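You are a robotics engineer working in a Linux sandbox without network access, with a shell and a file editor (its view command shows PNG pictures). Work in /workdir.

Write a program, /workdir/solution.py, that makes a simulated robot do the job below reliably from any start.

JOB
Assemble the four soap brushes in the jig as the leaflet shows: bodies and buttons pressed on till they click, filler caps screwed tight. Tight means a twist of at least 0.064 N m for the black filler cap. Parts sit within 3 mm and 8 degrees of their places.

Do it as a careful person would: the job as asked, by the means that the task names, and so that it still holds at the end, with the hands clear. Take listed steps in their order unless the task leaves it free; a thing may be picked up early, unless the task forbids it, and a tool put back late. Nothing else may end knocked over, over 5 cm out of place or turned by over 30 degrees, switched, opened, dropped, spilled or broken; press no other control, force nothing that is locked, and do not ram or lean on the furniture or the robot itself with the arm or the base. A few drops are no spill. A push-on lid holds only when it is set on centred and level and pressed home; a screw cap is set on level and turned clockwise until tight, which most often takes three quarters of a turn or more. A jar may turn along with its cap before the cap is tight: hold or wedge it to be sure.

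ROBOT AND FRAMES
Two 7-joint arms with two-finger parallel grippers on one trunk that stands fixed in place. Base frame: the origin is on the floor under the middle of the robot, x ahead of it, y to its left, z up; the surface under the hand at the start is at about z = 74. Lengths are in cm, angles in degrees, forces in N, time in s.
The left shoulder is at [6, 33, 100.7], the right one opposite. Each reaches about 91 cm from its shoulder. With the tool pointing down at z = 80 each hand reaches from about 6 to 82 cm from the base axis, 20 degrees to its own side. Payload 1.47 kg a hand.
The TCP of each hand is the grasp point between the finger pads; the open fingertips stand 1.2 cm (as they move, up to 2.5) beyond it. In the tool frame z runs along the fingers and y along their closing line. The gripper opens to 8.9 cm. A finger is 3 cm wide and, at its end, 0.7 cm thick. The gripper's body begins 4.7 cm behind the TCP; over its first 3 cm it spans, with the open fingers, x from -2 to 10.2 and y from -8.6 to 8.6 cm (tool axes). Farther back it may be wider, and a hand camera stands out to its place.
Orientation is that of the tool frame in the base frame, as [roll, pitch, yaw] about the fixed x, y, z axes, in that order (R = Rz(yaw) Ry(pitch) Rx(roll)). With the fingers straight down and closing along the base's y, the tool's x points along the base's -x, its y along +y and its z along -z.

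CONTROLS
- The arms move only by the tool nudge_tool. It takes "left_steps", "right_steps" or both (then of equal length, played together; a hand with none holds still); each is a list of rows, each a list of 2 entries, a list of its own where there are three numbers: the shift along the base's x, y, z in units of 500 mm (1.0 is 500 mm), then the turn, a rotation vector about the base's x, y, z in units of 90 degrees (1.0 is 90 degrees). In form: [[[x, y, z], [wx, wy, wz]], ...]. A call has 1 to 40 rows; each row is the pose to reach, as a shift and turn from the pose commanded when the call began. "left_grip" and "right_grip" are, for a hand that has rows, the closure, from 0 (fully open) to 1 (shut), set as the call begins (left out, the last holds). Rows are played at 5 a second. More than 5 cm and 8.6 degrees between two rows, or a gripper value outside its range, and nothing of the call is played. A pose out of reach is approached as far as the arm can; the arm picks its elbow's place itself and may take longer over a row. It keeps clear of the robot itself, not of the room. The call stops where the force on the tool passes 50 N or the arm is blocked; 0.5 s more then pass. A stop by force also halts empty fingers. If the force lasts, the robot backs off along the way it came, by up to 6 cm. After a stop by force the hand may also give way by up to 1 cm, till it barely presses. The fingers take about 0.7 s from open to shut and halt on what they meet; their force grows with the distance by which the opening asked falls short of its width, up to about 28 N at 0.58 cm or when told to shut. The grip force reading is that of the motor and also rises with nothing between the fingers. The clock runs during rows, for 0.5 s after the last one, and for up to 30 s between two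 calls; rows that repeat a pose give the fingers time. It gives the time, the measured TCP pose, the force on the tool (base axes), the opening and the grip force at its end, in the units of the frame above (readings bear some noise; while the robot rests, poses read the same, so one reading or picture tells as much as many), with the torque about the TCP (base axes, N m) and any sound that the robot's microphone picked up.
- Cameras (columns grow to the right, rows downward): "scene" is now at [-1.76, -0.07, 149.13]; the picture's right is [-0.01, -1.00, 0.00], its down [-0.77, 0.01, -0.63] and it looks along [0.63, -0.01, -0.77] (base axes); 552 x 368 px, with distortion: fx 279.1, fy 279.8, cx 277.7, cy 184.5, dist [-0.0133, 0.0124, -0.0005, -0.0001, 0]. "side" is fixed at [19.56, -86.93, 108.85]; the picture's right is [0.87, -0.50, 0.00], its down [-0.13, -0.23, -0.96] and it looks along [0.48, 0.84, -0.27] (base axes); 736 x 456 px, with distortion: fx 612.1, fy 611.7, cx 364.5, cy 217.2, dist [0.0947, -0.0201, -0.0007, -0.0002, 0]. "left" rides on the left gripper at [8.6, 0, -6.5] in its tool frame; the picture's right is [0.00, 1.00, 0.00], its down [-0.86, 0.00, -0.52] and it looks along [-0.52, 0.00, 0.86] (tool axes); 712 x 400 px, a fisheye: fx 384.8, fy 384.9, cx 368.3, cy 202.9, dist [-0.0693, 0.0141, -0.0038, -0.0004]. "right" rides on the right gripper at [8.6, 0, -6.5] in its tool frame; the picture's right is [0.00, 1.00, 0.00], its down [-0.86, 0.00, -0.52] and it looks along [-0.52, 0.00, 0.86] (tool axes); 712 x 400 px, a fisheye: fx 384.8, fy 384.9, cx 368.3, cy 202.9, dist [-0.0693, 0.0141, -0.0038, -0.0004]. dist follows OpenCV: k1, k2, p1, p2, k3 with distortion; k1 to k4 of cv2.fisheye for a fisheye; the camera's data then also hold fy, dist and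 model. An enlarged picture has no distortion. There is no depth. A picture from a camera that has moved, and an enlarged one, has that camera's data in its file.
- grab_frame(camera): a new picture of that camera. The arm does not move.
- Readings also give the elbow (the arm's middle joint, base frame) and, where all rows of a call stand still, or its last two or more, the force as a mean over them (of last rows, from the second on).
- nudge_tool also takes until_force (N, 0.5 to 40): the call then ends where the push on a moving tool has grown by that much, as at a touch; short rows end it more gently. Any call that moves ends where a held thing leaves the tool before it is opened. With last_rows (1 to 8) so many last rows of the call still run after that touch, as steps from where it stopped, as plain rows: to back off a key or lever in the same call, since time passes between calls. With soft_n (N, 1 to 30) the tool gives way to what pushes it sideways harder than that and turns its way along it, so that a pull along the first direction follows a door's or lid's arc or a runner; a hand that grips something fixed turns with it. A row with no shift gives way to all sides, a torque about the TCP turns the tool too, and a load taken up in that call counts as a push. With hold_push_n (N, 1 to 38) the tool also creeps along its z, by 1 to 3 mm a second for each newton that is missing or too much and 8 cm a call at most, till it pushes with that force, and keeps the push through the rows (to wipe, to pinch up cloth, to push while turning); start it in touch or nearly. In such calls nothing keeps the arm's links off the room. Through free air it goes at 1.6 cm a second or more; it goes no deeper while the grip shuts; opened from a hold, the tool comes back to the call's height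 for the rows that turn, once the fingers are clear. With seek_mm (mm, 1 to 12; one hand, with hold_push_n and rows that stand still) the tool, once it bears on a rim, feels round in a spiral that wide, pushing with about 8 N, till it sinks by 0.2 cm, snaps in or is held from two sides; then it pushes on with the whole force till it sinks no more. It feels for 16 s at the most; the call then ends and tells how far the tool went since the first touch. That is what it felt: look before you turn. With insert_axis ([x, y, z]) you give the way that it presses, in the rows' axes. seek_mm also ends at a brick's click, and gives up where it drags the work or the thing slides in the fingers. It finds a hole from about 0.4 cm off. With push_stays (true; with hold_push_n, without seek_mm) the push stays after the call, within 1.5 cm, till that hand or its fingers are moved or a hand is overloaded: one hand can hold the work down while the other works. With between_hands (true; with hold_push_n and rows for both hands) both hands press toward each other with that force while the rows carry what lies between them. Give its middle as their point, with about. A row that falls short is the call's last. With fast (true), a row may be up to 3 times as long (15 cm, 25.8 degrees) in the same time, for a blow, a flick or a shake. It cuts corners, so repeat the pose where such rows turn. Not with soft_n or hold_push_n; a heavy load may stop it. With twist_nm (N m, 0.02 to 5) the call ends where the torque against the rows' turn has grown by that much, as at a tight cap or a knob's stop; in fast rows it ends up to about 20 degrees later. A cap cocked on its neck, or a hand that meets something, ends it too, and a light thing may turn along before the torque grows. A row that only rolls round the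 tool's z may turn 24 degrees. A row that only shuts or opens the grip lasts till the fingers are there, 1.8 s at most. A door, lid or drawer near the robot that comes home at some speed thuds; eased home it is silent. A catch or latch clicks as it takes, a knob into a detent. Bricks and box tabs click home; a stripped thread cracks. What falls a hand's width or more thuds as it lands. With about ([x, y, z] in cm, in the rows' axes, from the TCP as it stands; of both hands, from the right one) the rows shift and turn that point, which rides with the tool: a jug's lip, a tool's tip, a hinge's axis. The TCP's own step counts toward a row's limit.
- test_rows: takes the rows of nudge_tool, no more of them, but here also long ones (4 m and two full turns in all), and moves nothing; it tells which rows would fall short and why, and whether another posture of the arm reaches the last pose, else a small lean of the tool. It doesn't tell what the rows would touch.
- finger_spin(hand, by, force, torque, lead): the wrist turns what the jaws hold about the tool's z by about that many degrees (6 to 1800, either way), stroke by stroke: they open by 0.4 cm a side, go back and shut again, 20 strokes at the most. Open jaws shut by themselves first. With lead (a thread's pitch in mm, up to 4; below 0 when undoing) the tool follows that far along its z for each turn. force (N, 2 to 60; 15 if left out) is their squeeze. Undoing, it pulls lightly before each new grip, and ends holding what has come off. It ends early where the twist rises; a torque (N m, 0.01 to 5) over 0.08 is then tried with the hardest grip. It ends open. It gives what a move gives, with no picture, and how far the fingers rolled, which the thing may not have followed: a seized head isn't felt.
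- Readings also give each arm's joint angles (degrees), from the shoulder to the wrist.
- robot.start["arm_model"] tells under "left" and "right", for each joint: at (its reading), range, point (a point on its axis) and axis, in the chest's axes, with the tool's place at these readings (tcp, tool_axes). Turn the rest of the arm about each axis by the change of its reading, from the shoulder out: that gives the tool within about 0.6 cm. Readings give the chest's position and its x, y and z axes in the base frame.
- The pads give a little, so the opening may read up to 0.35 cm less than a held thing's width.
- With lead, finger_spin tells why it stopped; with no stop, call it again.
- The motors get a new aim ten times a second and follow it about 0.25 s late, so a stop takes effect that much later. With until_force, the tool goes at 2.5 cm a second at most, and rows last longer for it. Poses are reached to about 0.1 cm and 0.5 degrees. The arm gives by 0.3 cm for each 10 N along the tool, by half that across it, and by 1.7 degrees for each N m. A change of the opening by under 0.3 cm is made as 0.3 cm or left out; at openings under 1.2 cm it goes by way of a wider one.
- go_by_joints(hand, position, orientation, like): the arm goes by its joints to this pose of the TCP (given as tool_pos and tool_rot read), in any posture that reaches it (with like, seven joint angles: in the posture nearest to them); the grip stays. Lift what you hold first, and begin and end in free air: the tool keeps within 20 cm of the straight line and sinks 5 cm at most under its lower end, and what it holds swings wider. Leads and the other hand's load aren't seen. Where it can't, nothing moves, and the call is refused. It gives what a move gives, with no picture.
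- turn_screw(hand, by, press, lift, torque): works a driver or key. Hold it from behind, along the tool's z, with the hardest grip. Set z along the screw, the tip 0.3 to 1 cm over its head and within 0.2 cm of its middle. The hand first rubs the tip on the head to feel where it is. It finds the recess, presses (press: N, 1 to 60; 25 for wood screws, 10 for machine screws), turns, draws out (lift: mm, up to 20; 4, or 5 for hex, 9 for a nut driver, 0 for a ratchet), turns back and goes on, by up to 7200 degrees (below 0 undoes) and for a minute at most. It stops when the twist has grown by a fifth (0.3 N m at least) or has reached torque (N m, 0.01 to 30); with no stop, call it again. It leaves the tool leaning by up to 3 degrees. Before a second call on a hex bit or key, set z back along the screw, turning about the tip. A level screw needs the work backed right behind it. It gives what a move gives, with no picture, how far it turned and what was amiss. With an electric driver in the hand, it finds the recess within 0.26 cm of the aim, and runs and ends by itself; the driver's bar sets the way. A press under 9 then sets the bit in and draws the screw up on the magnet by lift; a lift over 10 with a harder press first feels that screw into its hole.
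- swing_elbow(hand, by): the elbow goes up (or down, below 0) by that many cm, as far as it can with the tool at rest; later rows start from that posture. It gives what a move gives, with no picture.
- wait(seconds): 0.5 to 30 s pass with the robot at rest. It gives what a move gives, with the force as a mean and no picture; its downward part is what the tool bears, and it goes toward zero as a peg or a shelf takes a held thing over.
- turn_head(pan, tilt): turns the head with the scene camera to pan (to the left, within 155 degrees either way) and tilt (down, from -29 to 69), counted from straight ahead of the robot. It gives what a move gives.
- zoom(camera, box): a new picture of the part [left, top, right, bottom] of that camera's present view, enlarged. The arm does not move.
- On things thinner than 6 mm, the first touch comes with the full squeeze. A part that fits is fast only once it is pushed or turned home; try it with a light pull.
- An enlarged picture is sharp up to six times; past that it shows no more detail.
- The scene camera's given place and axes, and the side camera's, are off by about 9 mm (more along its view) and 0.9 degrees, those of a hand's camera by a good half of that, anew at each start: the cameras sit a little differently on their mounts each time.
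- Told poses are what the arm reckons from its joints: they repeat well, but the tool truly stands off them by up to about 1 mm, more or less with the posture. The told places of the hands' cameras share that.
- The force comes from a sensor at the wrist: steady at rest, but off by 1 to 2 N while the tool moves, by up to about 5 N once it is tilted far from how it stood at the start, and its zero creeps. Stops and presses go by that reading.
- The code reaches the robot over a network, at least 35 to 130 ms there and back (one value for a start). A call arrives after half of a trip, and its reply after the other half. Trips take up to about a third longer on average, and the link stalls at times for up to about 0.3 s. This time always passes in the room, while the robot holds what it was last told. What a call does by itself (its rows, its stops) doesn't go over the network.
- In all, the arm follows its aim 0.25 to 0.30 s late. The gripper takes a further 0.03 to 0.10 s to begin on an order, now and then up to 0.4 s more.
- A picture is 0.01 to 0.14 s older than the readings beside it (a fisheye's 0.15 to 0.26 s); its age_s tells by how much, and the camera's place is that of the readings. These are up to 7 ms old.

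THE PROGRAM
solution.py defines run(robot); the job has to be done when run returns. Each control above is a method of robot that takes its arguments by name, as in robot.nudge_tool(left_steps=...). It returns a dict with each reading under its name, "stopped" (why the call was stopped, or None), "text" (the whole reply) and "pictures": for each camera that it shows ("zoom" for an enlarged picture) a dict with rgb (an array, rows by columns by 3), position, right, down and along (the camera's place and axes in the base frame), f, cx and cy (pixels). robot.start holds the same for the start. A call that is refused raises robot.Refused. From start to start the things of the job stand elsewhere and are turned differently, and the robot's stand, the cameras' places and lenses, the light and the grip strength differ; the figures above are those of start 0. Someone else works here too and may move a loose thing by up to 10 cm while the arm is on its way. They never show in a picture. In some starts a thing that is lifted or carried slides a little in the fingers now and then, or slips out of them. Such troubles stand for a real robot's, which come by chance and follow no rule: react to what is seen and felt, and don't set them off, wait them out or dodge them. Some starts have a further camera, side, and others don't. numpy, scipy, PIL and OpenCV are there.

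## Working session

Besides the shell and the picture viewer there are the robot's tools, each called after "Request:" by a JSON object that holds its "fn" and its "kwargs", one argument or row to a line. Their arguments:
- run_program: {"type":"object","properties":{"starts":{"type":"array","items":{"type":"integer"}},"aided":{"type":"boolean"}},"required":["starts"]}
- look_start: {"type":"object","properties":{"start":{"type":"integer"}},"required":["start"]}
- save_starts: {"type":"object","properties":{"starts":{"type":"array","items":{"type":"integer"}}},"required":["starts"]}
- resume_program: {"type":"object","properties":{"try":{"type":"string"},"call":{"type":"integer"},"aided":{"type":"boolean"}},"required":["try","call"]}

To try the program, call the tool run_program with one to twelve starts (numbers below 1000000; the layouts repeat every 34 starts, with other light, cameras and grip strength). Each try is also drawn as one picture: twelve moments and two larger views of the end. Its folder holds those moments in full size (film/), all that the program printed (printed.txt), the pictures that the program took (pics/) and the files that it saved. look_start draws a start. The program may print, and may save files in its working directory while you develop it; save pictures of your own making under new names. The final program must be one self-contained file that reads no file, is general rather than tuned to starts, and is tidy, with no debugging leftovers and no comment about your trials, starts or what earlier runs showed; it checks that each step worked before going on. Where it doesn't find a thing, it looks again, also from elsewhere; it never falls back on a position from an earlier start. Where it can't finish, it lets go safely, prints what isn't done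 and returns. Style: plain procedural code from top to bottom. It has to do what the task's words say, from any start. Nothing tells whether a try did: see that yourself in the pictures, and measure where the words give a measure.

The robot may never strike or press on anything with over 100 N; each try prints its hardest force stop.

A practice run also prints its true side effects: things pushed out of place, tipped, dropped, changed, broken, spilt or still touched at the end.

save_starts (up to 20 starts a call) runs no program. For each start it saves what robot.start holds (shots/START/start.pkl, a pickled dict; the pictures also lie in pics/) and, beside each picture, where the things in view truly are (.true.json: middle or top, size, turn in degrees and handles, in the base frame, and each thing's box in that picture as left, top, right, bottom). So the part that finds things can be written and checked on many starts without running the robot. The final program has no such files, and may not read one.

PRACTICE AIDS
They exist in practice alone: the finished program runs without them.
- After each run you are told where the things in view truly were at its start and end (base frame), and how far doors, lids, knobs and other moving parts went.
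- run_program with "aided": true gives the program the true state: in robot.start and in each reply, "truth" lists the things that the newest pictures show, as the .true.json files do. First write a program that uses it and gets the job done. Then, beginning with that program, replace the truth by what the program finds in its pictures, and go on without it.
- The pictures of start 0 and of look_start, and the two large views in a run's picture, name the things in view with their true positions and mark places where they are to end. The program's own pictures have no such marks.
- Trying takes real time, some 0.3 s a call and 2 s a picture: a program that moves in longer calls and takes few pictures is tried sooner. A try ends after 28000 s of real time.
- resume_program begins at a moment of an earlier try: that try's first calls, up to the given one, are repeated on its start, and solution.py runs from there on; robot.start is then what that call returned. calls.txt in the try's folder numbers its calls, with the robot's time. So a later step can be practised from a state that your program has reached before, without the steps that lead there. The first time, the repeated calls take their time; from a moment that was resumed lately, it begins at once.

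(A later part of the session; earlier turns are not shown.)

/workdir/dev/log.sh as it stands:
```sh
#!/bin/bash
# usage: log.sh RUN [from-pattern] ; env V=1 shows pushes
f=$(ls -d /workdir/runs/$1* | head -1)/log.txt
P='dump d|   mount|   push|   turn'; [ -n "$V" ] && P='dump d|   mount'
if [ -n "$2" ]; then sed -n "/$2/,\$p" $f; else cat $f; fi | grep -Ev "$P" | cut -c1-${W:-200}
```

```bash
cd /workdir; for s in 0 2 3 7 9 12 15 21 8 18 20 16; do echo "== $s"; grep -E "RESULT.*False|LOST|GRIP FAILED|SET DOWN|NO PLAN|NO WAY|CARRY|NOT SEATED|WOUND|SHORT|REFUSED|END|Traceback|wider" runs/017_start$s/log.txt | cut -c8-150 | head -24; done
```

```text
== 0
#222 SET DOWN [40.21 -0.23 73.97] tilt 0.2 dir -62 yaw 45.1 1.42
#262       SHORT [0.24 0.14 0.99] [ 0.12 -0.28 -0.08] [35.7 51.3  4.9 67.5 -8.8 57.  42.8]
#265       SHORT [-0.23 -0.14 -0.98] [0.1  0.   0.01] [35.6 48.9  5.1 68.  -8.5 58.9 42.5]
#274       SHORT [0.11 0.2  1.01] [ 0.12 -0.31  0.08] [ 32.   58.5  11.2  51.9 -10.3  70.1  11.3]
#276       SHORT [-0.09 -0.13 -0.98] [-0.46  0.2   0.1 ] [ 32.3  58.   11.1  48.8 -10.   74.4  11. ]
#300       SHORT [ 0.27 -0.09  1.25] [-0.16 -0.76  0.  ] [25.3 39.2  4.6 87.6 -4.2 52.  31.5]
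#303       SHORT [-0.26  0.1  -1.18] [-0.   0.5 -0. ] [25.  37.1  4.9 87.3 -3.8 54.8 31.2]
#313       SHORT [ 0.1  -0.38  1.3 ] [-0.35 -0.18 -0.28] [20.8 40.7 10.4 82.9 -7.8 56.8  2.7]
#318       SHORT [-0.11  0.4  -1.35] [0.63 0.1  0.2 ] [20.9 39.1 10.1 82.2 -7.9 59.8  3. ]
#339       SHORT [ 0.24 -0.14  1.16] [-0.39 -0.6  -0.03] [29.2 47.   6.7 74.  -5.7 58.6 36.5]
#342       SHORT [-0.22  0.13 -1.13] [0.6 0.7 0. ] [29.2 45.6  6.8 72.8 -5.5 62.1 36.3]
#352       SHORT [ 0.03 -0.14  1.19] [-0.55 -0.16 -0.25] [25.5 48.4 12.1 70.1 -9.8 62.1  8. ]
#354       SHORT [-0.04  0.21 -1.21] [0.14 0.04 0.2 ] [25.9 47.3 11.9 68.4 -9.6 65.4  8.3]
#375       SHORT [ 0.15 -0.16  1.2 ] [-0.19 -0.45 -0.12] [ 35.6  52.8   6.3  64.9 -10.1  58.2  43.9]
#378       SHORT [-0.17  0.15 -1.14] [-0.1   0.6  -0.01] [35.4 51.   6.5 64.4 -9.5 60.8 43.4]
#387       SHORT [ 0.15 -0.22  1.14] [-0.21 -0.5  -0.02] [ 31.6  60.9  14.5  47.9 -13.5  71.9  -2.1]
#391       SHORT [-0.15  0.22 -1.16] [0.14 0.28 0.1 ] [ 31.8  60.3  14.5  45.4 -13.   75.7  -2.5]
#415       SHORT [0.22 0.19 0.99] [ 0.24 -0.6  -0.02] [31.5 53.1 11.1 61.  -9.9 65.8 12.2]
#418       SHORT [-0.18 -0.16 -0.95] [-0.52  0.51 -0.  ] [31.7 51.9 11.1 59.1 -9.6 69.5 12.1]
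#427       SHORT [0.17 0.17 1.01] [ 0.57 -0.59 -0.1 ] [ 30.6  54.8  13.5  56.5 -11.6  69.   -2.4]
#437       SHORT [0.36 0.34 1.7 ] [ 0.78 -0.92 -0.1 ] [ 30.3  54.2  13.5  59.2 -11.8  65.8  -2. ]
#439       SHORT [-0.59 -0.48 -2.72] [-1.    1.41  0.5 ] [ 30.9  55.7  13.4  54.5 -11.4  72.6  -3.2]
#474       SHORT [0.25 0.17 1.19] [ 0.33 -0.55 -0.17] [25.6 45.1 11.4 74.3 -9.3 60.9  8.3]
#484       SHORT [-0.22 -0.16 -1.21] [-0.14  0.84  0.3 ] [25.4 44.3 11.7 71.9 -8.6 65.4  7.3]
== 2
#247       SHORT [ 0.22 -0.07  0.98] [-0.03 -0.43  0.  ] [16.7 35.1  7.7 92.  -5.7 52.9 -3.5]
#251       SHORT [-0.22  0.06 -0.95] [ 0.  -0.   0.1] [16.5 33.   8.  91.4 -5.2 56.  -3.8]
#272       SHORT [ 0.26 -0.16  1.18] [-0.25 -0.2  -0.07] [25.4 39.7  4.2 86.5 -3.2 53.3 29.9]
#275       SHORT [-0.25  0.18 -1.16] [0.2 0.3 0. ] [25.3 37.6  4.2 86.2 -3.  56.  29.8]
#285       SHORT [ 0.07 -0.41  1.29] [-0.4  0.  -0.2] [21.2 40.9  9.7 82.6 -7.1 57.   2.1]
#290       SHORT [-0.13  0.4  -1.31] [0.6  0.23 0.3 ] [21.3 39.2  9.3 81.8 -7.2 60.   2.6]
#320       SHORT [ 0.16 -0.17  1.14] [-0.46 -0.17 -0.1 ] [29.4 47.7  5.9 70.4 -4.6 61.7  5.4]
#324       SHORT [-0.16  0.13 -1.15] [0.06 0.31 0.  ] [29.5 46.4  5.9 69.2 -4.6 65.   5.5]
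#348       SHORT [ 0.17 -0.15  1.01] [-0.58 -0.68  0.14] [  22.7   56.8   29.    63.   -30.4   62.4 -126.6]
#351       SHORT [-0.2   0.15 -0.96] [0.49 0.51 0.04] [  22.7   55.2   29.5   61.9  -29.5   65.7 -127.3]
#359       SHORT [ 0.13 -0.15  0.87] [-0.31 -0.49  0.02] [34.  60.4  8.6 48.  -7.9 71.4 -4.2]
#367       SHORT [ 0.2  -0.22  1.14] [-0.64 -0.35 -0.  ] [33.6 59.5  8.8 50.  -7.8 69.6 -4.3]
#369       SHORT [-0.22  0.21 -1.25] [ 0.42 -0.   -0.  ] [34.3 59.9  8.5 45.6 -7.9 75.2 -4.4]
#378       SHORT [ 0.12 -0.21  0.96] [-0.29 -0.04 -0.08] [34.1 61.3  8.7 46.4 -7.8 72.5 -4.5]
#426       SHORT [0.19 0.18 1.04] [ 0.44 -0.69 -0.09] [ 31.7  55.7  11.6  55.9 -10.4  68.5  -3. ]
#434       SHORT [0.22 0.44 1.74] [ 0.78 -0.64  0.  ] [ 31.3  54.6  11.7  58.2 -10.3  66.3  -2.8]
#436       SHORT [-0.39 -0.6  -2.8 ] [-1.27  1.55  0.1 ] [ 31.9  56.8  11.5  52.3 -10.   73.7  -3.7]
#468       SHORT [0.21 0.2  0.97] [ 0.55 -0.35  0.1 ] [26.1 45.1 10.3 74.3 -8.1 60.7  7.3]
#477       SHORT [-0.26 -0.17 -1.  ] [-0.56  0.37  0.  ] [26.5 43.9 10.2 72.1 -8.1 65.4  7.4]
#510       SHORT [ 0.33 -0.01  1.14] [ 0.39 -0.71 -0.28] [20.3 37.4 10.  87.3 -7.3 55.2  2.7]
#518       SHORT [-0.36  0.   -1.14] [-0.11  0.4   0.2 ] [20.3 35.9 10.4 85.7 -6.9 59.4  2.1]
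#554       SHORT [0.32 0.22 1.37] [ 0.28 -0.55  0.09] [16.4 32.3  6.9 95.5 -4.6 52.  10. ]
#556       SHORT [-0.31 -0.23 -1.38] [-0.1   0.39  0.1 ] [16.3 30.6  7.1 94.5 -4.3 55.6  9.8]
#580       SHORT [0.18 0.15 0.94] [ 0.63 -0.7  -0.11] [31.4 54.4 11.3 58.4 -9.6 68.  12. ]
== 3
#181 SET DOWN [53.02  6.48 73.95] tilt 0.1 dir -20 yaw 29.8 0.16
#323       SHORT [ 0.3  -0.02  1.19] [-0.05 -0.62 -0.16] [ 8.4 35.4 -0.4 94.   0.2 49.7  7.7]
#326       SHORT [-0.26  0.   -1.19] [-0.1  0.5 -0. ] [ 8.3 33.4 -0.3 93.4  0.3 52.7  7.6]
#336       SHORT [ 0.27 -0.2   1.16] [-0.05 -0.5  -0.02] [ 6.2 36.3  2.3 89.9 -1.7 53.5 -5.9]
#340       SHORT [-0.24  0.22 -1.21] [ 0.23  0.46 -0.1 ] [ 6.1 34.5  2.3 88.8 -1.7 57.2 -6.1]
#364       SHORT [0.24 0.01 1.23] [-0.22 -0.34  0.21] [13.1 37.8  1.2 89.8 -0.9 51.6 14.7]
#367       SHORT [-0.28  0.01 -1.23] [-0.   0.1 -0.1] [13.1 35.5  1.3 90.  -0.8 53.7 14.6]
#377       SHORT [ 0.34 -0.09  1.21] [ 0.12 -0.26  0.08] [11.1 39.   3.9 85.2 -3.1 55.7  0.9]
#381       SHORT [-0.33  0.12 -1.22] [-0.05  0.22  0.2 ] [10.8 36.8  4.1 85.3 -2.8 58.3  0.7]
#403       SHORT [ 0.23 -0.08  1.15] [-0.19 -0.41  0.08] [17.5 42.2  3.1 81.9 -2.4 55.6 21.3]
#406       SHORT [-0.21  0.06 -1.09] [0.4 0.6 0. ] [17.6 40.6  3.1 80.9 -2.4 59.  21.4]
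#416       SHORT [ 0.17 -0.07  1.18] [-0.26  0.07 -0.1 ] [15.4 43.4  5.9 77.8 -4.4 59.   6.9]
#419       SHORT [-0.2   0.13 -1.15] [-0.19  0.05  0.  ] [15.4 41.2  5.9 77.8 -4.3 61.2  6.9]
#440       SHORT [ 0.23 -0.12  1.15] [-0.08 -0.51  0.19] [22.7 48.1  4.  71.6 -3.9 60.  27.7]
#443       SHORT [-0.22  0.17 -1.12] [-0.1  0.5 -0. ] [22.5 46.3  4.2 71.1 -3.5 62.7 27.4]
#452       SHORT [ 0.16 -0.28  0.99] [-0.01 -0.57 -0.28] [19.3 49.2  9.4 68.2 -8.3 62.7 -1.1]
#459       SHORT [-0.13  0.25 -1.  ] [ 0.11  0.4  -0.1 ] [19.  48.1  9.6 66.1 -7.6 66.9 -1.6]
#498       SHORT [ 0.33 -0.05  1.06] [-0.   -0.49 -0.31] [ 6.  33.9  2.7 92.5 -1.9 53.2 -5.9]
#508       SHORT [-0.36 -0.01 -1.03] [0.08 0.29 0.1 ] [ 6.  31.8  2.7 91.6 -1.7 56.9 -5.7]
#528       SHORT [ 0.28 -0.08  0.94] [-0.11 -0.43 -0.17] [10.9 36.5  4.  88.9 -2.7 54.2  1.1]
#531       SHORT [-0.28  0.1  -0.93] [-0.09  0.44 -0.  ] [10.7 34.5  4.2 88.  -2.4 57.5  0.8]
#540       SHORT [ 0.27 -0.13  1.07] [-0.04 -0.85 -0.17] [11.1 35.5  4.  88.7 -3.1 55.1  1.1]
#553       SHORT [-0.28  0.09 -1.09] [0.04 0.92 0.4 ] [10.9 34.9  4.2 86.5 -2.6 59.6  1.1]
#574       SHORT [0.18 0.13 0.95] [ 0.21 -0.55  0.01] [32.7 53.6  6.9 63.6 -9.7 47.4 11.2]
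== 7
#243       SHORT [ 0.39 -0.16  1.21] [-0.09 -0.38  0.  ] [ 12.4  28.8   1.6 104.6  -1.   46.2  14.4]
#246       SHORT [-0.38  0.1  -1.17] [-0.1  0.6  0.1] [ 12.2  26.4   1.7 104.4  -0.7  49.2  14.1]
#256       SHORT [ 0.27 -0.13  1.23] [-0.1  -0.3  -0.23] [ 10.1  29.2   4.1 101.6  -2.6  49.1   0.2]
#261       SHORT [-0.21  0.16 -1.21] [-0.03 -0.1  -0.1 ] [  9.9  26.9   4.2 101.3  -2.4  51.8   0. ]
#267 SET DOWN [36.33  1.76 73.99] tilt 0.1 dir 101 yaw 44.8 1.28
#305       SHORT [ 0.23 -0.16  1.23] [-0.13 -0.61  0.09] [  8.4  32.8  13.8  99.3 -10.4  48.5  26.7]
#308       SHORT [-0.19  0.15 -1.27] [-0.1  0.6 -0. ] [ 7.9 30.7 14.2 98.8 -9.3 51.4 25.8]
#318       SHORT [ 0.22 -0.3   1.23] [-0.07 -0.12 -0.08] [  6.4  33.8  16.3  95.5 -11.5  52.3  12. ]
#321       SHORT [-0.25  0.3  -1.25] [ 0.41 -0.01 -0.1 ] [  6.2  31.4  16.4  95.5 -10.9  54.7  11.6]
#342       SHORT [ 0.26 -0.22  1.2 ] [-0.06 -0.44  0.14] [ 13.2  37.9  15.7  91.1 -11.8  52.1  32.9]
#345       SHORT [-0.25  0.2  -1.16] [-0.2  0.4 -0. ] [ 12.7  35.7  16.2  91.  -10.8  54.6  32.2]
#355       SHORT [ 0.29 -0.22  1.22] [-0.18 -0.47 -0.02] [  9.9  39.2  20.5  87.7 -15.7  55.4   5. ]
#361       SHORT [-0.24  0.19 -1.21] [0.46 0.2  0.1 ] [  9.9  37.3  20.6  86.9 -14.8  58.8   4.6]
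#383       SHORT [ 0.24 -0.15  1.12] [-0.4  -0.2  -0.07] [ 19.6  44.1  16.   80.8 -13.1  56.3  38.1]
#386       SHORT [-0.17  0.15 -1.13] [0.4 0.5 0. ] [ 19.5  42.3  16.1  80.  -12.4  59.4  37.6]
#396       SHORT [ 0.24 -0.18  1.22] [-0.42 -0.33  0.08] [ 16.6  45.5  20.7  77.1 -16.7  59.9  10. ]
#401       SHORT [-0.23  0.15 -1.25] [ 0.41  0.11 -0.  ] [ 16.9  44.   20.7  76.  -16.2  63.2   9.6]
#441       SHORT [ 0.41 -0.13  1.34] [-0.11 -0.88 -0.11] [ 10.6  26.6   3.8 104.4  -2.3  48.1   0.4]
#443       SHORT [-0.41  0.11 -1.38] [-0.03  1.04  0.  ] [ 10.3  25.2   4.  102.6  -1.7  53.3  -0.1]
#465       SHORT [0.15 0.09 0.99] [ 0.27 -0.29 -0.16] [ 32.3  54.   13.   60.4 -11.3  61.   -0.7]
#468       SHORT [-0.1  -0.11 -0.99] [-0.43  0.28 -0.11] [ 32.5  52.8  13.   58.8 -11.1  64.3  -0.8]
#481       SHORT [ 0.3  -0.04  1.04] [-0.42 -0.91 -0.17] [15.  29.7  5.7 98.4 -3.4 51.1  6.9]
#493       SHORT [-0.34  0.07 -1.01] [0.18 0.68 0.1 ] [15.2 28.8  5.7 96.4 -3.3 55.6  7.2]
#517       SHORT [0.17 0.13 0.94] [ 0.08 -0.45 -0.2 ] [29.4 49.9 10.1 66.6 -9.  63.2  9.8]
== 9
#263       SHORT [ 0.31 -0.19  1.2 ] [-0.21 -0.22  0.16] [ 20.2  27.7   5.2 106.5  -3.6  45.5  27. ]
#266       SHORT [-0.3   0.22 -1.15] [ 0.   0.4 -0.1] [ 19.9  25.3   5.5 106.4  -3.1  48.3  26.6]
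#276       SHORT [ 0.39 -0.22  1.29] [-0.29 -0.51  0.08] [ 15.8  26.9  10.3 105.6  -6.2  47.4  -0.8]
#280       SHORT [-0.36  0.19 -1.26] [ 0.37  0.25 -0.  ] [ 15.6  24.9  10.5 104.8  -5.9  51.2  -1.2]
#316       SHORT [ 0.19 -0.25  1.06] [-0.21 -0.34  0.07] [20.3 32.6 12.4 96.6 -8.5 51.3  6.1]
#321       SHORT [-0.2   0.25 -1.05] [-0.04  0.14  0.  ] [19.8 30.4 12.8 96.2 -7.7 54.4  5.4]
#342       SHORT [ 0.16 -0.24  1.2 ] [-0.31 -0.18  0.23] [28.5 38.9 10.  88.4 -7.9 52.9 40.7]
#345       SHORT [-0.2   0.21 -1.15] [0.6 0.4 0. ] [28.5 37.1 10.  87.6 -7.5 56.1 40.5]
#354       SHORT [ 0.28 -0.17  1.07] [-0.47 -0.65  0.02] [ 24.3  39.6  15.1  85.7 -11.5  55.4  12.6]
#359       SHORT [-0.27  0.15 -1.05] [ 0.03  0.45 -0.3 ] [ 24.2  38.1  15.5  84.3 -10.7  59.5  11.8]
#381       SHORT [ 0.21 -0.15  1.22] [-0.14 -0.32  0.21] [33.7 47.7 10.8 73.3 -9.5 59.3 45.9]
#384       SHORT [-0.19  0.12 -1.18] [ 0.   0.5 -0. ] [33.6 46.  11.1 72.7 -8.8 62.  45.5]
#393       SHORT [ 0.12 -0.23  1.07] [-0.08 -0.18 -0.08] [ 29.3  49.9  18.3  68.5 -15.6  63.8   3.2]
#398       SHORT [-0.14  0.21 -1.03] [ 0.35 -0.07 -0.1 ] [ 29.1  47.9  18.4  68.3 -15.1  66.2   2.9]
#435       SHORT [0.23 0.17 0.92] [ 0.56 -0.41  0.09] [ 31.   44.7  13.6  75.6 -10.8  60.3   0.9]
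#442       SHORT [0.35 0.43 1.62] [ 0.78 -0.92 -0.1 ] [ 30.8  44.   13.6  77.2 -10.9  58.2   1.1]
#444       SHORT [-0.54 -0.61 -2.52] [-1.2   1.34 -0.1 ] [ 31.2  44.5  13.5  73.9 -10.4  64.6   0.8]
#464       SHORT [0.2  0.21 0.9 ] [ 0.54 -0.41 -0.1 ] [26.7 36.1 11.3 90.3 -8.2 53.2 10.4]
#467       SHORT [-0.19 -0.2  -0.87] [-0.44  0.55 -0.  ] [26.5 34.3 11.5 89.1 -7.7 57.  10. ]
#476       SHORT [0.33 0.16 0.99] [ 0.34 -0.48  0.17] [26.8 35.7 11.3 89.2 -8.1 55.3 10.4]
#488       SHORT [-0.31 -0.18 -1.  ] [-0.46  0.2  -0.3 ] [26.9 34.5 11.3 87.9 -7.7 58.8 10.7]
#521       SHORT [0.28 0.18 0.85] [ 0.23 -0.46  0.1 ] [21.2 29.5 10.6 99.9 -6.7 50.8  4.5]
#531       SHORT [-0.28 -0.19 -0.84] [-0.08  0.53  0.1 ] [20.9 27.6 10.9 98.5 -6.  55.   3.9]
#539 in hand, wider 0.55 [ 52.47 -12.4   81.61] tilt 0.7 dir 48 yaw 30.0 0.53
== 12
#131 SET DOWN [52.99  6.53 73.96] tilt 0.2 dir -42 yaw -45.2 2.14
#279       SHORT [0.23 0.03 1.18] [ 0.08 -0.35 -0.18] [ 7.8 35.7  0.4 93.4 -0.5 50.3  8. ]
#282       SHORT [-0.24 -0.   -1.19] [-0.1  0.5 -0. ] [ 7.8 33.7  0.5 92.7 -0.4 53.3  7.9]
#292       SHORT [ 0.23 -0.15  1.32] [-0.01 -0.12  0.08] [ 5.6 36.6  3.1 89.1 -2.2 54.2 -5.5]
#295       SHORT [-0.23  0.14 -1.31] [0.03 0.1  0.1 ] [ 5.5 34.6  3.1 89.  -2.2 56.5 -5.6]
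#302 CARRY stopped stopped in row 4 (left hand): the held thing left the tool;  [ 1.42  8.13 -0.18] [ 2.  30.4 -0.7 94.6  0.3 55.   1.3]
#302 LOST body [65.42 31.48 85.34] stopped in row 4 (left hand): the held thing left the tool; the commanded pose is now the measured one 0.0
#335       SHORT [ 0.26 -0.1   1.2 ] [-0.09 -0.4   0.31] [12.7 37.8  2.  89.7 -1.7 51.5 15.3]
#338       SHORT [-0.29  0.08 -1.19] [ 0.   0.4 -0.1] [12.5 35.8  2.2 89.4 -1.5 54.2 15.1]
#347       SHORT [ 0.32 -0.13  1.1 ] [-0.13 -0.35 -0.18] [10.4 38.8  4.9 85.5 -3.7 55.4  1.1]
#355       SHORT [-0.3   0.1  -1.15] [-0.04  0.22 -0.2 ] [10.3 37.   5.  84.9 -3.4 58.4  0.9]
#376       SHORT [ 0.17 -0.12  1.17] [-0.01 -0.25 -0.11] [17.4 42.4  3.5 81.8 -3.3 55.6 21.6]
#379       SHORT [-0.17  0.13 -1.15] [0.1 0.2 0. ] [17.3 40.5  3.6 81.5 -3.1 58.  21.5]
#389       SHORT [ 0.25 -0.13  1.31] [-0.   -0.14  0.1 ] [15.2 43.3  6.3 78.  -5.  58.9  7.4]
#395       SHORT [-0.24  0.07 -1.33] [-0.05  0.22  0.1 ] [15.1 41.5  6.4 77.9 -4.7 61.   7.3]
#416       SHORT [ 0.23 -0.09  1.19] [-0.07 -0.35  0.27] [22.1 47.9  4.7 72.4 -3.9 59.4 27.4]
#419       SHORT [-0.2   0.12 -1.19] [-0.   0.3  0. ] [22.  45.9  4.8 72.3 -3.8 61.7 27.3]
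#428       SHORT [ 0.05 -0.4   1.12] [-0.17 -0.02 -0.45] [18.8 49.5 10.  67.6 -8.4 63.5 -1.4]
#435       SHORT [-0.05  0.37 -1.13] [0.27 0.07 0.5 ] [18.7 47.8  9.8 67.  -8.1 65.9 -0.9]
#460       SHORT [ 0.28 -0.11  0.89] [-0.2  -0.79 -0.01] [  3.2  26.3   4.8 110.8   0.   27.1  -7.8]
#463       SHORT [-0.25  0.1  -0.88] [-0.    0.73 -0.05] [  2.8  23.7   5.1 110.1   0.3  31.1  -8. ]
#473       SHORT [ 0.39 -0.04  0.91] [ 0.02 -0.64  0.1 ] [ 5.3 33.7  3.5 92.3 -2.6 53.4 -5.1]
#484       SHORT [-0.37  0.04 -0.94] [-0.01  0.73  0.1 ] [ 5.2 32.2  3.7 90.8 -2.2 57.8 -5.3]
#504       SHORT [ 0.34 -0.15  0.99] [-0.28 -0.95 -0.2 ] [ 10.   25.6   3.9 117.1  -4.6  11.6   2.3]
== 15
#238       SHORT [ 0.22 -0.15  1.17] [-0.3  -0.35  0.33] [20.4 34.1  3.2 96.3 -2.4 48.4 24.6]
#241       SHORT [-0.25  0.14 -1.16] [ 0.5   0.5  -0.09] [20.4 32.   3.2 95.7 -2.5 51.7 24.7]
#250       SHORT [ 0.31 -0.12  1.11] [-0.23 -0.46  0.  ] [15.8 35.1  8.5 92.2 -6.  52.8 -3.5]
#254       SHORT [-0.29  0.14 -1.13] [-0.06  0.5   0.  ] [15.6 33.3  8.9 91.2 -5.5 56.4 -3.9]
#275       SHORT [ 0.25 -0.19  1.14] [-0.01 -0.43 -0.08] [25.4 39.4  4.3 87.2 -4.2 52.3 30.9]
#278       SHORT [-0.23  0.17 -1.11] [-0.1  0.3 -0.1] [25.1 37.2  4.6 87.  -3.8 54.9 30.5]
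#287       SHORT [ 0.25 -0.1   1.1 ] [-0.18 -0.48  0.17] [21.  40.7  9.9 82.9 -7.8 56.5  3. ]
#292       SHORT [-0.26  0.13 -1.11] [0.25 0.43 0.  ] [20.9 39.4 10.1 81.3 -7.3 60.5  2.5]
#312       SHORT [ 0.2  -0.15  0.98] [-0.24 -0.23 -0.17] [29.1 47.4  6.9 73.3 -6.3 59.  36.6]
#315       SHORT [-0.18  0.13 -0.95] [0.1 0.2 0. ] [29.  45.5  7.  72.8 -6.  61.7 36.5]
#324       SHORT [ 0.14 -0.24  1.09] [-0.2  -0.48 -0.02] [ 25.6  48.8  12.1  69.3 -10.3  62.5   8.4]
#330       SHORT [-0.19  0.26 -1.15] [0.2  0.35 0.  ] [25.5 47.5 12.2 67.9 -9.8 66.1  8. ]
#362       SHORT [ 0.07 -0.12  1.13] [-0.24 -0.24 -0.19] [ 31.   60.9  15.4  48.  -14.1  72.2  -2.2]
#367       SHORT [-0.07  0.16 -1.07] [0.21 0.07 0.2 ] [ 31.3  59.9  15.2  46.  -13.7  75.5  -2.2]
#391       SHORT [0.18 0.19 1.01] [ 0.33 -0.37 -0.15] [30.5 51.4 11.7 65.1 -9.8 58.9 -2.9]
#394       SHORT [-0.2  -0.15 -0.98] [-0.5   0.35 -0.01] [30.6 49.9 11.8 63.8 -9.6 62.2 -3. ]
#402       SHORT [0.26 0.05 0.86] [ 0.53 -0.7  -0.1 ] [31.8 55.  11.2 55.8 -9.8 69.2 -3.2]
#412       SHORT [0.3  0.23 1.68] [ 0.42 -0.28  0.2 ] [31.5 55.  11.3 57.2 -9.8 67.2 -3.5]
#414       SHORT [-0.56 -0.27 -2.55] [-0.78  0.78  0.1 ] [32.2 55.5 11.1 54.3 -9.7 72.  -3.3]
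#448       SHORT [0.17 0.18 1.2 ] [ 0.37 -0.61  0.  ] [26.6 45.   9.6 74.4 -7.8 60.6  7.2]
#457       SHORT [-0.21 -0.2  -1.2 ] [-0.57  0.59 -0.1 ] [26.8 44.3  9.6 71.6 -7.5 65.5  7.1]
#490       SHORT [0.18 0.18 1.  ] [ 0.39 -0.45  0.09] [20.7 37.8  9.5 86.4 -6.9 55.8  1.9]
#499       SHORT [-0.2  -0.2  -0.99] [-0.2   0.35  0.1 ] [20.7 36.3  9.6 84.7 -6.6 59.9  1.7]
#533       SHORT [0.28 0.16 1.16] [ 0.2  -0.68  0.19] [16.7 32.3  6.9 95.4 -4.7 51.9 10.2]
== 21
#274       SHORT [ 0.28 -0.18  1.3 ] [-0.04 -0.44  0.18] [ 16.   27.    9.9 105.3  -6.2  47.8  -0.8]
#278       SHORT [-0.28  0.2  -1.3 ] [ 0.1   0.17 -0.3 ] [ 15.6  24.9  10.3 104.8  -5.6  50.9  -1.8]
#326       SHORT [ 0.19 -0.26  1.24] [-0.21 -0.25  0.08] [29.4 38.9  8.8 88.4 -7.  52.6 40.4]
#329       SHORT [-0.19  0.23 -1.2 ] [0.5 0.4 0. ] [29.3 37.   8.9 87.8 -6.7 55.6 40.1]
#339       SHORT [ 0.31 -0.17  1.29] [-0.42 -0.22 -0.17] [ 25.   39.9  14.2  85.  -10.6  56.1  11.7]
#345       SHORT [-0.26  0.17 -1.32] [0.47 0.42 0.3 ] [ 25.4  38.4  14.1  83.9 -10.2  59.6  12.1]
#365       SHORT [ 0.14 -0.09  0.95] [-0.22 -0.32 -0.12] [34.4 47.4  9.8 73.8 -9.3 58.6 45.4]
#368       SHORT [-0.14  0.15 -0.91] [0.  0.  0.1] [34.4 45.2 10.  73.6 -8.9 61.  45.2]
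#377       SHORT [ 0.27 -0.13  1.12] [-0.28 -0.31 -0.07] [ 29.5  49.6  17.6  68.9 -14.9  63.2   2.8]
#383       SHORT [-0.32  0.13 -1.05] [ 0.42  0.14 -0.  ] [ 29.7  48.   17.7  67.8 -14.5  66.6   2.7]
#408       SHORT [0.12 0.22 0.96] [ 0.38 -0.38  0.02] [ 31.   45.2  13.5  75.4 -10.8  60.    1.1]
#411       SHORT [-0.1  -0.23 -0.93] [-0.49  0.5  -0.  ] [ 30.9  43.6  13.7  74.  -10.4  63.6   0.7]
#421       SHORT [0.18 0.25 0.96] [ 0.69 -0.58 -0.08] [ 30.9  44.4  13.5  75.6 -10.7  60.3   0.9]
#429       SHORT [0.44 0.36 1.64] [ 0.7  -0.99 -0.11] [ 30.8  43.9  13.5  77.3 -10.9  58.    1.2]
#431       SHORT [-0.62 -0.65 -2.6 ] [-1.06  1.06  0.  ] [ 31.1  44.2  13.4  74.6 -10.5  63.9   0.7]
#465       SHORT [0.24 0.27 1.21] [ 0.33 -0.42 -0.1 ] [26.5 36.4 11.3 89.1 -8.2 54.7 10.4]
#467       SHORT [-0.27 -0.29 -1.2 ] [-0.24  0.21  0.  ] [26.3 34.5 11.5 88.4 -7.7 58.2  9.9]
#500       SHORT [0.23 0.22 1.21] [ 0.17 -0.64  0.19] [ 21.   29.4  10.7 100.4  -7.   50.2   4.6]
#502       SHORT [-0.23 -0.2  -1.22] [-0.39  0.47 -0.3 ] [20.9 27.7 10.9 99.1 -6.3 54.4  4.6]
#511 SET DOWN [43.04  7.48 74.12] tilt 0.1 dir -38 yaw -89.9 4.39
#562       SHORT [ 0.31 -0.09  0.89] [-0.42 -0.41 -0.07] [ 32.2  46.5  13.4  71.5 -10.8  62.7   1.4]
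#571       SHORT [ 0.22 -0.36  1.62] [-0.71 -0.71  0.  ] [ 32.   46.2  13.4  73.2 -11.   60.3   1.4]
#573       SHORT [-0.55  0.41 -2.48] [0.7  1.28 0.4 ] [ 32.3  46.5  13.4  70.5 -10.3  65.7   1.6]
#598       SHORT [0.22 0.26 1.15] [ 0.29 -0.56 -0.06] [ 30.9  47.1  14.4  71.8 -11.9  63.7   1.5]
== 8
#128 WOUND UP right False [ 44.49 -33.66  82.71] [-101.3   11.5   99.3  144.8  -18.6   38.5   14.1]
#327       SHORT [ 0.41 -0.25  1.29] [-0.27 -0.54  0.16] [ 14.4  15.8   8.  122.2  -3.2  41.6   9.6]
#331       SHORT [-0.39  0.27 -1.27] [ 0.47  0.6  -0.3 ] [ 14.2  13.5   8.1 121.2  -2.9  46.2   8.9]
#422       SHORT [ 0.42 -0.22  1.33] [-0.3  -0.52  0.17] [ 18.2  20.6  11.2 115.4  -5.6  43.9   2.8]
#425       SHORT [-0.4   0.26 -1.35] [ 0.11  0.4  -0.2 ] [ 17.8  18.2  11.6 114.9  -4.8  47.6   1.9]
#446       SHORT [ 0.25 -0.28  1.22] [-0.33 -0.51 -0.07] [ 24.5  26.5  11.7 109.   -7.5  44.6  40.1]
#449       SHORT [-0.25  0.25 -1.12] [0.5 0.6 0. ] [ 24.3  24.3  12.  108.3  -6.8  48.3  39.6]
#460       SHORT [ 0.26 -0.38  1.34] [-0.33 -0.23 -0.3 ] [ 19.8  27.   16.5 106.3  -9.8  47.7  10.9]
#465       SHORT [-0.2   0.39 -1.34] [0.47 0.42 0.2 ] [ 19.7  25.   16.7 105.5  -9.2  51.4  10.8]
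#486       SHORT [ 0.26 -0.23  1.12] [-0.37 -0.61  0.15] [ 28.5  33.9  14.2  97.4 -10.3  49.3  47.5]
#489       SHORT [-0.28  0.24 -1.12] [0.5 0.5 0. ] [28.2 31.8 14.5 96.9 -9.5 52.6 46.9]
#581       SHORT [ 0.46 -0.22  1.31] [-0.53 -0.78  0.3 ] [ 40.5  14.1 -18.7 124.1   7.   41.8   2.4]
#583       SHORT [-0.42  0.23 -1.27] [ 0.67  0.96 -0.1 ] [ 40.8  11.9 -18.9 122.5   4.8  47.5   3.8]
#620       SHORT [0.14 0.33 1.01] [ 0.7  -0.56  0.2 ] [ 29.7  35.   15.4  92.2 -10.7  53.3   3.6]
#630       SHORT [-0.1  -0.34 -1.03] [-0.71  0.71 -0.  ] [ 29.7  33.8  15.6  89.7 -10.1  58.9   3.2]
#662       SHORT [0.3  0.26 0.92] [ 0.47 -0.56  0.24] [ 24.5  27.2  14.4 104.4  -8.7  48.7  12.8]
#670       SHORT [-0.29 -0.28 -0.94] [-0.66  0.54 -0.2 ] [ 24.5  25.4  14.6 102.4  -7.9  54.   12.7]
#704       SHORT [0.35 0.25 1.16] [ 0.37 -0.47 -0.01] [ 19.1  21.2  13.2 113.4  -6.5  45.4   5.8]
#706       SHORT [-0.35 -0.22 -1.13] [-0.21  0.57 -0.  ] [ 18.7  18.9  13.5 112.4  -5.5  49.9   5.1]
#784       SHORT [ 0.36 -0.06  1.17] [-0.33 -0.77 -0.  ] [ 16.8  14.7   6.  123.   -2.2  42.4  -5.8]
#787       SHORT [-0.41  0.06 -1.13] [ 0.49  0.64 -0.1 ] [ 16.8  12.3   6.2 122.2  -2.   46.5  -5.7]
#797       SHORT [ 0.42 -0.19  1.21] [-0.46 -0.87  0.  ] [ 16.6  13.    6.2 123.7  -1.9  42.5  -6. ]
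#801       SHORT [-0.44  0.15 -1.25] [0.38 1.05 0.  ] [ 16.5  11.1   6.4 121.9  -1.6  48.2  -6.1]
#851       SHORT [ 0.23 -0.35  1.25] [-0.19 -0.68  0.  ] [ 25.6  25.9  10.7 106.6  -6.4  48.4   9.7]
== 18
#237       SHORT [ 0.42 -0.05  1.22] [-0.29 -0.71 -0.14] [  8.4  18.8   1.3 120.6  -0.5  38.9   9.2]
#240       SHORT [-0.43  0.   -1.23] [-0.09  0.5  -0.  ] [  8.3  16.1   1.4 120.5  -0.3  42.3   9.1]
#250       SHORT [ 0.44 -0.06  1.31] [ 0.17 -0.39  0.  ] [  6.8  19.4   3.1 116.6  -1.8  43.7  -3.9]
#254       SHORT [-0.4   0.09 -1.32] [ 0.13  0.48 -0.  ] [  6.6  17.    3.3 116.4  -1.4  47.1  -4.3]
#288       SHORT [ 0.45 -0.1   1.24] [-0.02 -0.51  0.  ] [ 10.9  21.7   6.2 113.4  -3.4  44.6   4.1]
#291       SHORT [-0.49  0.06 -1.3 ] [0.01 0.41 0.  ] [ 10.7  19.3   6.5 113.1  -2.8  48.1   3.8]
#326       SHORT [ 0.32 -0.2   1.26] [-0.11 -0.39 -0.17] [ 12.3  25.8  12.2 107.5  -7.2  46.9  -2.1]
#330       SHORT [-0.3   0.15 -1.23] [0.3  0.52 0.2 ] [ 12.1  23.9  12.4 106.5  -6.5  50.9  -2.2]
#353       SHORT [ 0.27 -0.19  1.17] [-0.32 -0.46 -0.32] [  -0.7   36.7   35.6   99.8  -25.5   52.4 -134.3]
#356       SHORT [-0.3   0.17 -1.14] [0.1 0.3 0.1] [  -1.7   34.3   36.9   99.9  -23.8   54.7 -135.1]
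#366       SHORT [ 0.37 -0.16  1.35] [-0.4  -0.6   0.27] [20.8 30.7  9.6 99.6 -6.3 49.6  3.4]
#370       SHORT [-0.33  0.11 -1.37] [ 0.35  0.61 -0.3 ] [20.7 29.2 10.  98.4 -6.  53.6  2.8]
#408       SHORT [ 0.39 -0.07  1.  ] [-0.24 -0.98  0.18] [  6.4  16.6   3.6 119.6  -1.4  42.8  -4. ]
#416       SHORT [-0.38  0.06 -0.97] [0.23 0.87 0.1 ] [  6.4  14.5   3.6 117.7  -1.3  48.6  -4. ]
#452       SHORT [ 0.44 -0.13  1.21] [-0.24 -0.78 -0.1 ] [ 13.   19.3   4.4 115.6  -2.1  44.4   3.6]
#454       SHORT [-0.43  0.14 -1.23] [ 0.37  0.62 -0.1 ] [ 13.   17.3   4.5 114.3  -2.   49.1   3.5]
#492       SHORT [0.21 0.22 1.21] [ 0.36 -0.5  -0.18] [ 33.   48.2  13.4  69.5 -11.3  63.    2.3]
#494       SHORT [-0.25 -0.18 -1.2 ] [-0.35  0.21 -0.2 ] [ 33.1  46.9  13.6  67.9 -10.9  66.8   2. ]
#503 SET DOWN [43.12  2.4  74.01] tilt 5.0 dir 133 yaw -45.1 3.98
#560       SHORT [-0.35  0.18 -0.72] [0.32 0.57 0.04] [  8.7  20.4  22.5 113.3 -10.5  47.1   7.1]
#560 CARRY stopped fell short [-0.35  0.18 -0.72] [  8.7  20.4  22.5 113.3 -10.5  47.1   7.1]
#598 SET DOWN [43.06  2.46 73.97] tilt 0.9 dir 136 yaw -45.2 0.53
#599       SHORT [-0.42  0.04 -0.6 ] [ 0.36  0.64 -0.22] [ 13.7  19.1  24.9 131.3 -15.3  27.8   5.2]
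#599 CARRY stopped fell short [-0.42  0.04 -0.6 ] [ 13.7  19.1  24.9 131.3 -15.3  27.8   5.2]
== 20
#305       SHORT [ 0.29 -0.27  1.3 ] [-0.19 -0.34 -0.01] [ 16.   19.7  11.8 116.7  -5.7  43.8   1.2]
#309       SHORT [-0.25  0.29 -1.3 ] [0.25 0.43 0.  ] [ 15.7  17.5  12.  116.   -4.9  47.6   0.6]
#354       SHORT [ 0.24 -0.2   1.21] [-0.29 -0.42  0.08] [28.8 32.3 12.1 99.8 -8.9 48.5 44.5]
#357       SHORT [-0.23  0.16 -1.19] [0.3 0.4 0. ] [28.6 30.1 12.5 99.4 -8.2 51.4 44.1]
#367       SHORT [ 0.12 -0.23  1.25] [-0.11 -0.01  0.18] [ 22.2  33.4  19.7  97.  -13.5  51.9   2.4]
#369       SHORT [-0.12  0.27 -1.21] [ 0.    0.14 -0.1 ] [ 21.7  31.2  20.2  96.7 -12.6  54.5   1.5]
#390       SHORT [ 0.26 -0.22  1.17] [-0.17 -0.48  0.06] [ 32.6  40.3  14.7  86.9 -12.1  53.7  50.6]
#393       SHORT [-0.24  0.25 -1.18] [0.4 0.5 0. ] [ 32.5  38.3  15.   86.6 -11.4  56.5  50.2]
#403       SHORT [ 0.17 -0.33  1.33] [-0.35 -0.24 -0.1 ] [ 26.9  41.9  22.4  83.5 -17.4  57.6   8.3]
#408       SHORT [-0.23  0.34 -1.34] [-0.    0.14  0.1 ] [ 26.5  40.   22.7  83.5 -16.5  60.    7.9]
#457       SHORT [0.14 0.25 1.07] [ 0.37 -0.52 -0.15] [35.9 36.7  9.4 89.3 -6.9 53.6  2.3]
#460       SHORT [-0.14 -0.24 -1.05] [-0.5   0.49 -0.  ] [35.8 34.9  9.6 88.2 -6.6 57.1  2.1]
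#470       SHORT [0.32 0.13 1.07] [ 0.25 -0.46  0.07] [36.  36.5  9.5 87.9 -6.9 55.7  2.4]
#480       SHORT [-0.29 -0.16 -1.04] [-0.35  0.49 -0.  ] [35.8 35.3  9.8 86.5 -6.5 59.4  2.2]
#518       SHORT [0.1  0.42 1.27] [ 0.71 -0.44  0.1 ] [ 29.1  29.   10.6 101.   -6.3  49.8  -2.7]
#520       SHORT [-0.12 -0.4  -1.33] [-0.85  0.56  0.1 ] [29.2 27.7 10.5 99.2 -6.4 54.6 -2.8]
#556       SHORT [0.28 0.26 1.18] [ 0.64 -0.65  0.18] [ 26.8  21.9   6.3 111.7  -3.   45.6   4.7]
#558       SHORT [-0.26 -0.28 -1.17] [-0.47  0.42 -0.3 ] [ 26.9  20.1   6.3 110.2  -3.1  50.5   5.2]
#592       SHORT [0.39 0.2  1.2 ] [ 0.28 -0.64 -0.18] [ 21.7  16.6   5.3 119.5  -2.2  43.3  -1.4]
#594       SHORT [-0.37 -0.2  -1.17] [-0.09  0.76 -0.  ] [ 21.3  14.4   5.6 118.2  -1.5  48.1  -2.3]
#667       SHORT [0.21 0.28 1.13] [ 0.49 -0.63  0.09] [31.4 29.8  8.6 99.9 -5.7 51.3 -2.4]
#670       SHORT [-0.2  -0.26 -1.13] [-0.49  0.49 -0.  ] [31.3 27.9  8.9 99.1 -5.5 54.7 -2.6]
#679       SHORT [0.28 0.23 1.12] [ 0.51 -0.7  -0.  ] [ 30.9  28.    8.9 101.5  -5.5  50.2  -2.7]
#683       SHORT [-0.28 -0.2  -1.12] [-0.49  0.78 -0.  ] [30.7 26.7  9.3 99.4 -4.9 55.2 -3.2]
== 16
#39 END real 89 pics 15
```

```bash
cd /workdir && W=200 dev/log.sh 017_start16 | head -30; ls runs/017_start16 runs/017_start16/pics | head -60; for r in runs/017_start*; do grep -E "screwed" $r/log.txt | cut -c8-50 | tr '\n' ';'; echo; done
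```

```text
   7.4 #3       swing left [ 33.98  47.85 103.02] [-30.8 -39.5  -0.5 142.9   5.1  68.3 -32.9]
  14.6 #6       swing right [ 34.01 -47.83 102.98] [-31.5 -39.7  -0.1 143.2   5.8  68.  -33.4]
  17.8 #9       swing left [60.04 24.65 93.94] [  8.2  16.1   0.6 101.1  -0.2  63.    8.8]
  36.3 #21 cal left 0.18 [3, 3, 3, 3, 2, 3] [ 60.99 -12.05  76.05] 0.11
  42.1 #23       swing left [ 34.02  47.89 102.97] [-30.9 -39.7  -0.4 143.1   5.3  67.9 -32.9]
  44.0 #24       swing right [ 59.99 -24.65  93.94] [  7.8  15.8   1.  101.6  -0.3  62.5   9.1]
  61.9 #36 cal right 0.13 [4, 3, 4, 4, 2, 3] [60.96 -5.4  76.09] 0.23
  67.2 #38       swing right [ 33.94 -47.85 103.  ] [-31.3 -39.6  -0.2 143.1   5.5  68.2 -33.2]
  67.2 #39 END real 89 pics 15
runs/017_start16:
calls.txt
film
film.png
log.txt
pics
printed.txt
solution.py

runs/017_start16/pics:
000_left.json
000_left.png
000_right.json
000_right.png
000_scene.json
000_scene.png
000_side.json
000_side.png
009_scene.json
009_scene.png
010_zoom.json
010_zoom.png
014_left.json
014_left.png
016_left.json
016_left.png
019_left.json
019_left.png
021_left.json
021_left.png
024_left.json
024_left.png
026_left.json
026_left.png
033_right.json
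033_right.png
035_right.json
035_right.png
038_right.json
038_right.png
040_right.json
040_right.png
043_right.json
043_right.png
045_right.json
045_right.png
049_zoom.json
049_zoom.png
#773 screwed 724.03 twist 0.309 True | cap ;#854 screwed 715.37 twist 0.138 True | cap ;#918 screwed 719.81 twist 0.133 True | cap ;#1009 screwed 724.06 twist 0.192 True | cap;
#840 screwed 720.79 twist 0.135 True | cap ;#907 screwed 719.50 twist 0.138 True | cap ;#972 screwed 724.61 twist 0.181 True | cap ;#1034 screwed 723.12 twist 0.160 True | cap;
#754 screwed 725.34 twist 0.200 True | cap ;#821 screwed 719.90 twist 0.139 True | cap ;#887 screwed 715.08 twist 0.134 True | cap ;#998 screwed 712.87 twist 0.131 True | cap ;

#895 screwed 723.20 twist 0.299 True | cap ;#962 screwed 722.30 twist 0.230 True | cap ;#1026 screwed 722.40 twist 0.311 True | cap;
#778 screwed 722.00 twist 0.280 True | cap ;#845 screwed 719.05 twist 0.249 True | cap ;#911 screwed 725.34 twist 0.167 True | cap ;#977 screwed 723.17 twist 0.270 True | cap ;
#887 screwed 725.38 twist 0.246 True | cap ;#954 screwed 719.83 twist 0.133 True | cap ;#1018 screwed 722.70 twist 0.198 True | cap;
#759 screwed 712.04 twist 0.130 True | cap ;#826 screwed 721.83 twist 0.286 True | cap ;#895 screwed 723.80 twist 0.189 True | cap ;#960 screwed 723.71 twist 0.199 True | cap ;
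#866 screwed 722.21 twist 0.211 True | cap ;#934 screwed 722.48 twist 0.190 True | cap ;#998 screwed 724.69 twist 0.190 True | cap ;#1075 screwed 725.20 twist 0.147 True | cap;
#806 screwed 724.50 twist 0.296 True | cap ;#871 screwed 725.30 twist 0.310 True | cap ;#935 screwed 727.07 twist 0.230 True | cap ;#1004 screwed 720.44 twist 0.179 True | cap;
#1017 screwed 721.48 twist 0.283 True | cap;#1086 screwed 723.30 twist 0.216 True | cap;#1206 screwed 722.10 twist 0.190 True | cap;
#812 screwed 712.51 twist 0.140 True | cap ;#879 screwed 721.87 twist 0.230 True | cap ;#942 screwed 715.70 twist 0.140 True | cap ;#1036 screwed 722.71 twist 0.260 True | cap;
```

```bash
cd /workdir && V=1 W=150 dev/log.sh 017_start9 "CHECKPOINT body0" | sed -n 8,42p; echo; W=170 dev/log.sh 017_start18 "CHECKPOINT pad3" | grep -v SHORT | head -24
```

```text
 419.9 #249 in hand [54.03 14.95 82.56] tilt 0.5 dir 14 yaw 0.0 moved [ 0.02 -0.05  0.03] share 0.75 | err [-0.01 -0.04 -0.08] true tilt 0 yaw 0.0
 419.9 #249 support [56.03  9.44 76.1 ] tilt 0.0 dir -114 yaw -0.1 moved [-0.01  0.03 -0.  ] share 0.75 | err [ 0.03  0.04 -0.  ] true tilt 0 yaw 0.0
 422.5 #250   above | body [61.4, 9.5, 81.1] tilt 0 yaw 0.0
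 422.5 #250      push [56.68  9.46 82.79] [-0.  0.  0.] room 1.70 False
 423.3 #251      push [56.66  9.45 82.57] [0.3 0.2 0.2] room 1.48 False
 424.1 #252      push [56.71  9.5  82.39] [-0.   0.2 -0.2] room 1.30 False
 424.9 #253      push [56.7   9.44 82.21] [0.4 0.2 0. ] room 1.12 False
 425.6 #254      push [56.7   9.47 81.96] [ 0.2  0.  -0.1] room 0.87 False
 426.4 #255      push [56.67  9.48 81.83] [0.3 0.1 0.2] room 0.74 False
 427.2 #256      push [56.66  9.46 81.58] [0.1 0.2 0. ] room 0.49 False
 427.9 #257      push [56.69  9.47 81.4 ] [0.2 0.6 1.2] room 0.31 False
 428.7 #258      push [56.7   9.47 81.39] [0.2 0.5 2.6] room 0.30 False
 429.5 #259      push [56.71  9.45 81.38] [-0.3  0.6  4.3] room 0.29 False
 429.5 #259 peck body (0, 0) height -0.01 gave way [ 0.08 -0.03]
 429.5 #259      push [56.71  9.45 81.38] [-0.3  0.6  4.3] room 0.29 False
 430.3 #260      push [56.74  9.44 81.37] [-1.2  0.4  8.7] room 0.28 False
 431.0 #261      push [56.75  9.42 81.35] [-1.9  0.9 11.4] room 0.26 False
 431.8 #262      push [56.78  9.4  81.34] [-2.   1.1 14. ] room 0.25 False
 432.6 #263       SHORT [ 0.31 -0.19  1.2 ] [-0.21 -0.22  0.16] [ 20.2  27.7   5.2 106.5  -3.6  45.5  27. ]
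 437.1 #266       SHORT [-0.3   0.22 -1.15] [ 0.   0.4 -0.1] [ 19.9  25.3   5.5 106.4  -3.1  48.3  26.6]
 437.1 #267 seated? [56.12  9.34 78.3 ] tilt 0.9 dir 17 yaw -0.1 off [ 0.01 -0.07  0.01] share 0.84 | err [-0.01 -0.06 -0.07] true tilt 1 yaw 0.0
 440.1 #269      push [56.9   9.28 83.17] [ 0. -0.  0.] room 0.91 False
 440.9 #270      push [56.93  9.4  82.88] [ 0.  -0.   0.3] room 0.62 False
 442.2 #271      push [56.98  9.22 82.76] [-0.5  0.7  2.8] room 0.50 False
 442.9 #272      push [56.97  9.24 82.75] [-0.6  0.4  6.6] room 0.49 False
 443.7 #273      push [56.99  9.24 82.74] [-1.6  0.7 10. ] room 0.48 False
 444.5 #274      push [56.98  9.24 82.73] [-1.6  1.1 12.5] room 0.47 False
 445.3 #275      push [56.97  9.23 82.72] [-1.5  1.3 16.7] room 0.46 False
 446.0 #276       SHORT [ 0.39 -0.22  1.29] [-0.29 -0.51  0.08] [ 15.8  26.9  10.3 105.6  -6.2  47.4  -0.8]
 446.0 #276 pressed left 22 [-1.4  0.4 19.2] height -0.05 False | body [61.6, 9.4, 79.7] tilt 1 yaw 1.0
 446.0 #276      push [56.96  9.23 82.71] [-1.4  0.4 19.2] room 0.45 False
 446.8 #277      push [56.97  9.26 82.7 ] [-2.3  1.1 22. ] room 0.44 False
 446.8 #278       HEARD heard: snap
 447.6 #278      push [56.92  9.24 82.62] [-4.9  2.1 26.1] room 0.36 True
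 447.6 #278 pressed left 32 [-4.9  2.1 26.1] height -0.14 True | body [61.5, 9.3, 79.6] tilt 0 yaw 1.0

 336.6 #189 CHECKPOINT pad3 call 189 real 561 pics 66
 336.6 #189 PLAN pad 3 right cost 0.16 True [ 68.45 -10.81  76.71] tool 0.00 point [0.   0.   1.85] in tool [0.   0.   1.91]
 340.4 #191 hover pad right [ 68.5  -10.82  74.86] tilt 0.1 dir -3 yaw 0.1 moved [ 0.06 -0.01 -0.  ] share 0.83 | err [ 0.01 -0.02 -0.04] true tilt 0 yaw 0.0
 343.5 #193 down False [ 0.05  0.02 -0.02] [-0.1 -0.2  0.1]
 344.5 #194 shut 3.0 27.8 [-0.2  0.   0.3]
 348.6 #197 in hand [52.03  4.57 79.  ] tilt 1.2 dir -1 yaw 0.1 moved [-0.02 -0.02 -0.05] share 0.71 | err [-0.04 -0.03 -0.1 ] true tilt 0 yaw 0.0
 350.1 #198   above | pad [56.0, 4.7, 78.7] tilt 1 yaw 0.0
 357.2 #206 peck pad (0, 0) height -0.03 gave way [-0.02 -0.  ]
 361.8 #210 seated? [55.91  4.59 76.05] tilt 3.6 dir -4 yaw 0.0 off [-0.1  -0.01 -0.01] share 0.84 | err [-0.01 -0.02 -0.06] true tilt 0 yaw 0.0
 361.8 #210 RESULT pad 3 True
 366.7 #212       swing right [ 33.95 -47.91 102.94] [-31.  -39.7  -0.4 143.2   5.3  67.9 -32.9]
 366.7 #214 survey [('pad', 0), ('body', 4), ('plunger', 10), ('button', 4), ('cap', 8)]
 366.7 #214 CHECKPOINT body0 call 214 real 614 pics 71
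 366.7 #214 PLAN body 0 left cost 0.45 True [61.27 45.67 75.86] tool 0.00 point [0.  0.  1.2] in tool [0.   0.   1.89]
 370.1 #215       swing left [59.88 24.9  94.  ] [  8.4  15.5   0.2 101.8  -0.2  62.6   8.8]
 373.9 #217 hover body left [55.98 45.58 74.84] tilt 0.1 dir 173 yaw -0.1 moved [ 0.01 -0.09 -0.02] share 0.81 | err [ 0.03 -0.12 -0.05] true tilt 0 yaw 0.0
 377.0 #219 down False [ 0.01 -0.01 -0.01] [-0.   0.   0.1]
 378.5 #220 shut 3.44 28.1 [-0.1  0.1  0.3]
 382.4 #223 in hand [53.98 29.83 82.42] tilt 0.9 dir -6 yaw 0.2 moved [-0.05 -0.06  0.  ] share 0.78 | err [-0.05 -0.05 -0.16] true tilt 0 yaw 0.0
 382.4 #223 support [55.99 24.38 76.  ] tilt 0.0 dir -132 yaw -0.1 moved [ 0.01 -0.04 -0.  ] share 0.74 | err [-0.01 -0.02 -0.1 ] true tilt 0 yaw -180.0
 385.0 #224   above | body [61.4, 24.5, 81.1] tilt 1 yaw 0.0
 391.3 #232 peck body (0, 0) height 0.09 gave way [ 0.06 -0.01]
 399.9 #241 seated? [56.03 24.32 78.23] tilt 1.0 dir 9 yaw -0.5 off [-0.03 -0.03 -0.02] share 0.85 | err [-0.1  -0.12 -0.16] true tilt 1 yaw 0.0
 408.5 #250 pressed left 22 [-2.4  0.5 20.5] height 0.03 False | body [61.6, 24.4, 79.7] tilt 0 yaw 0.0
```

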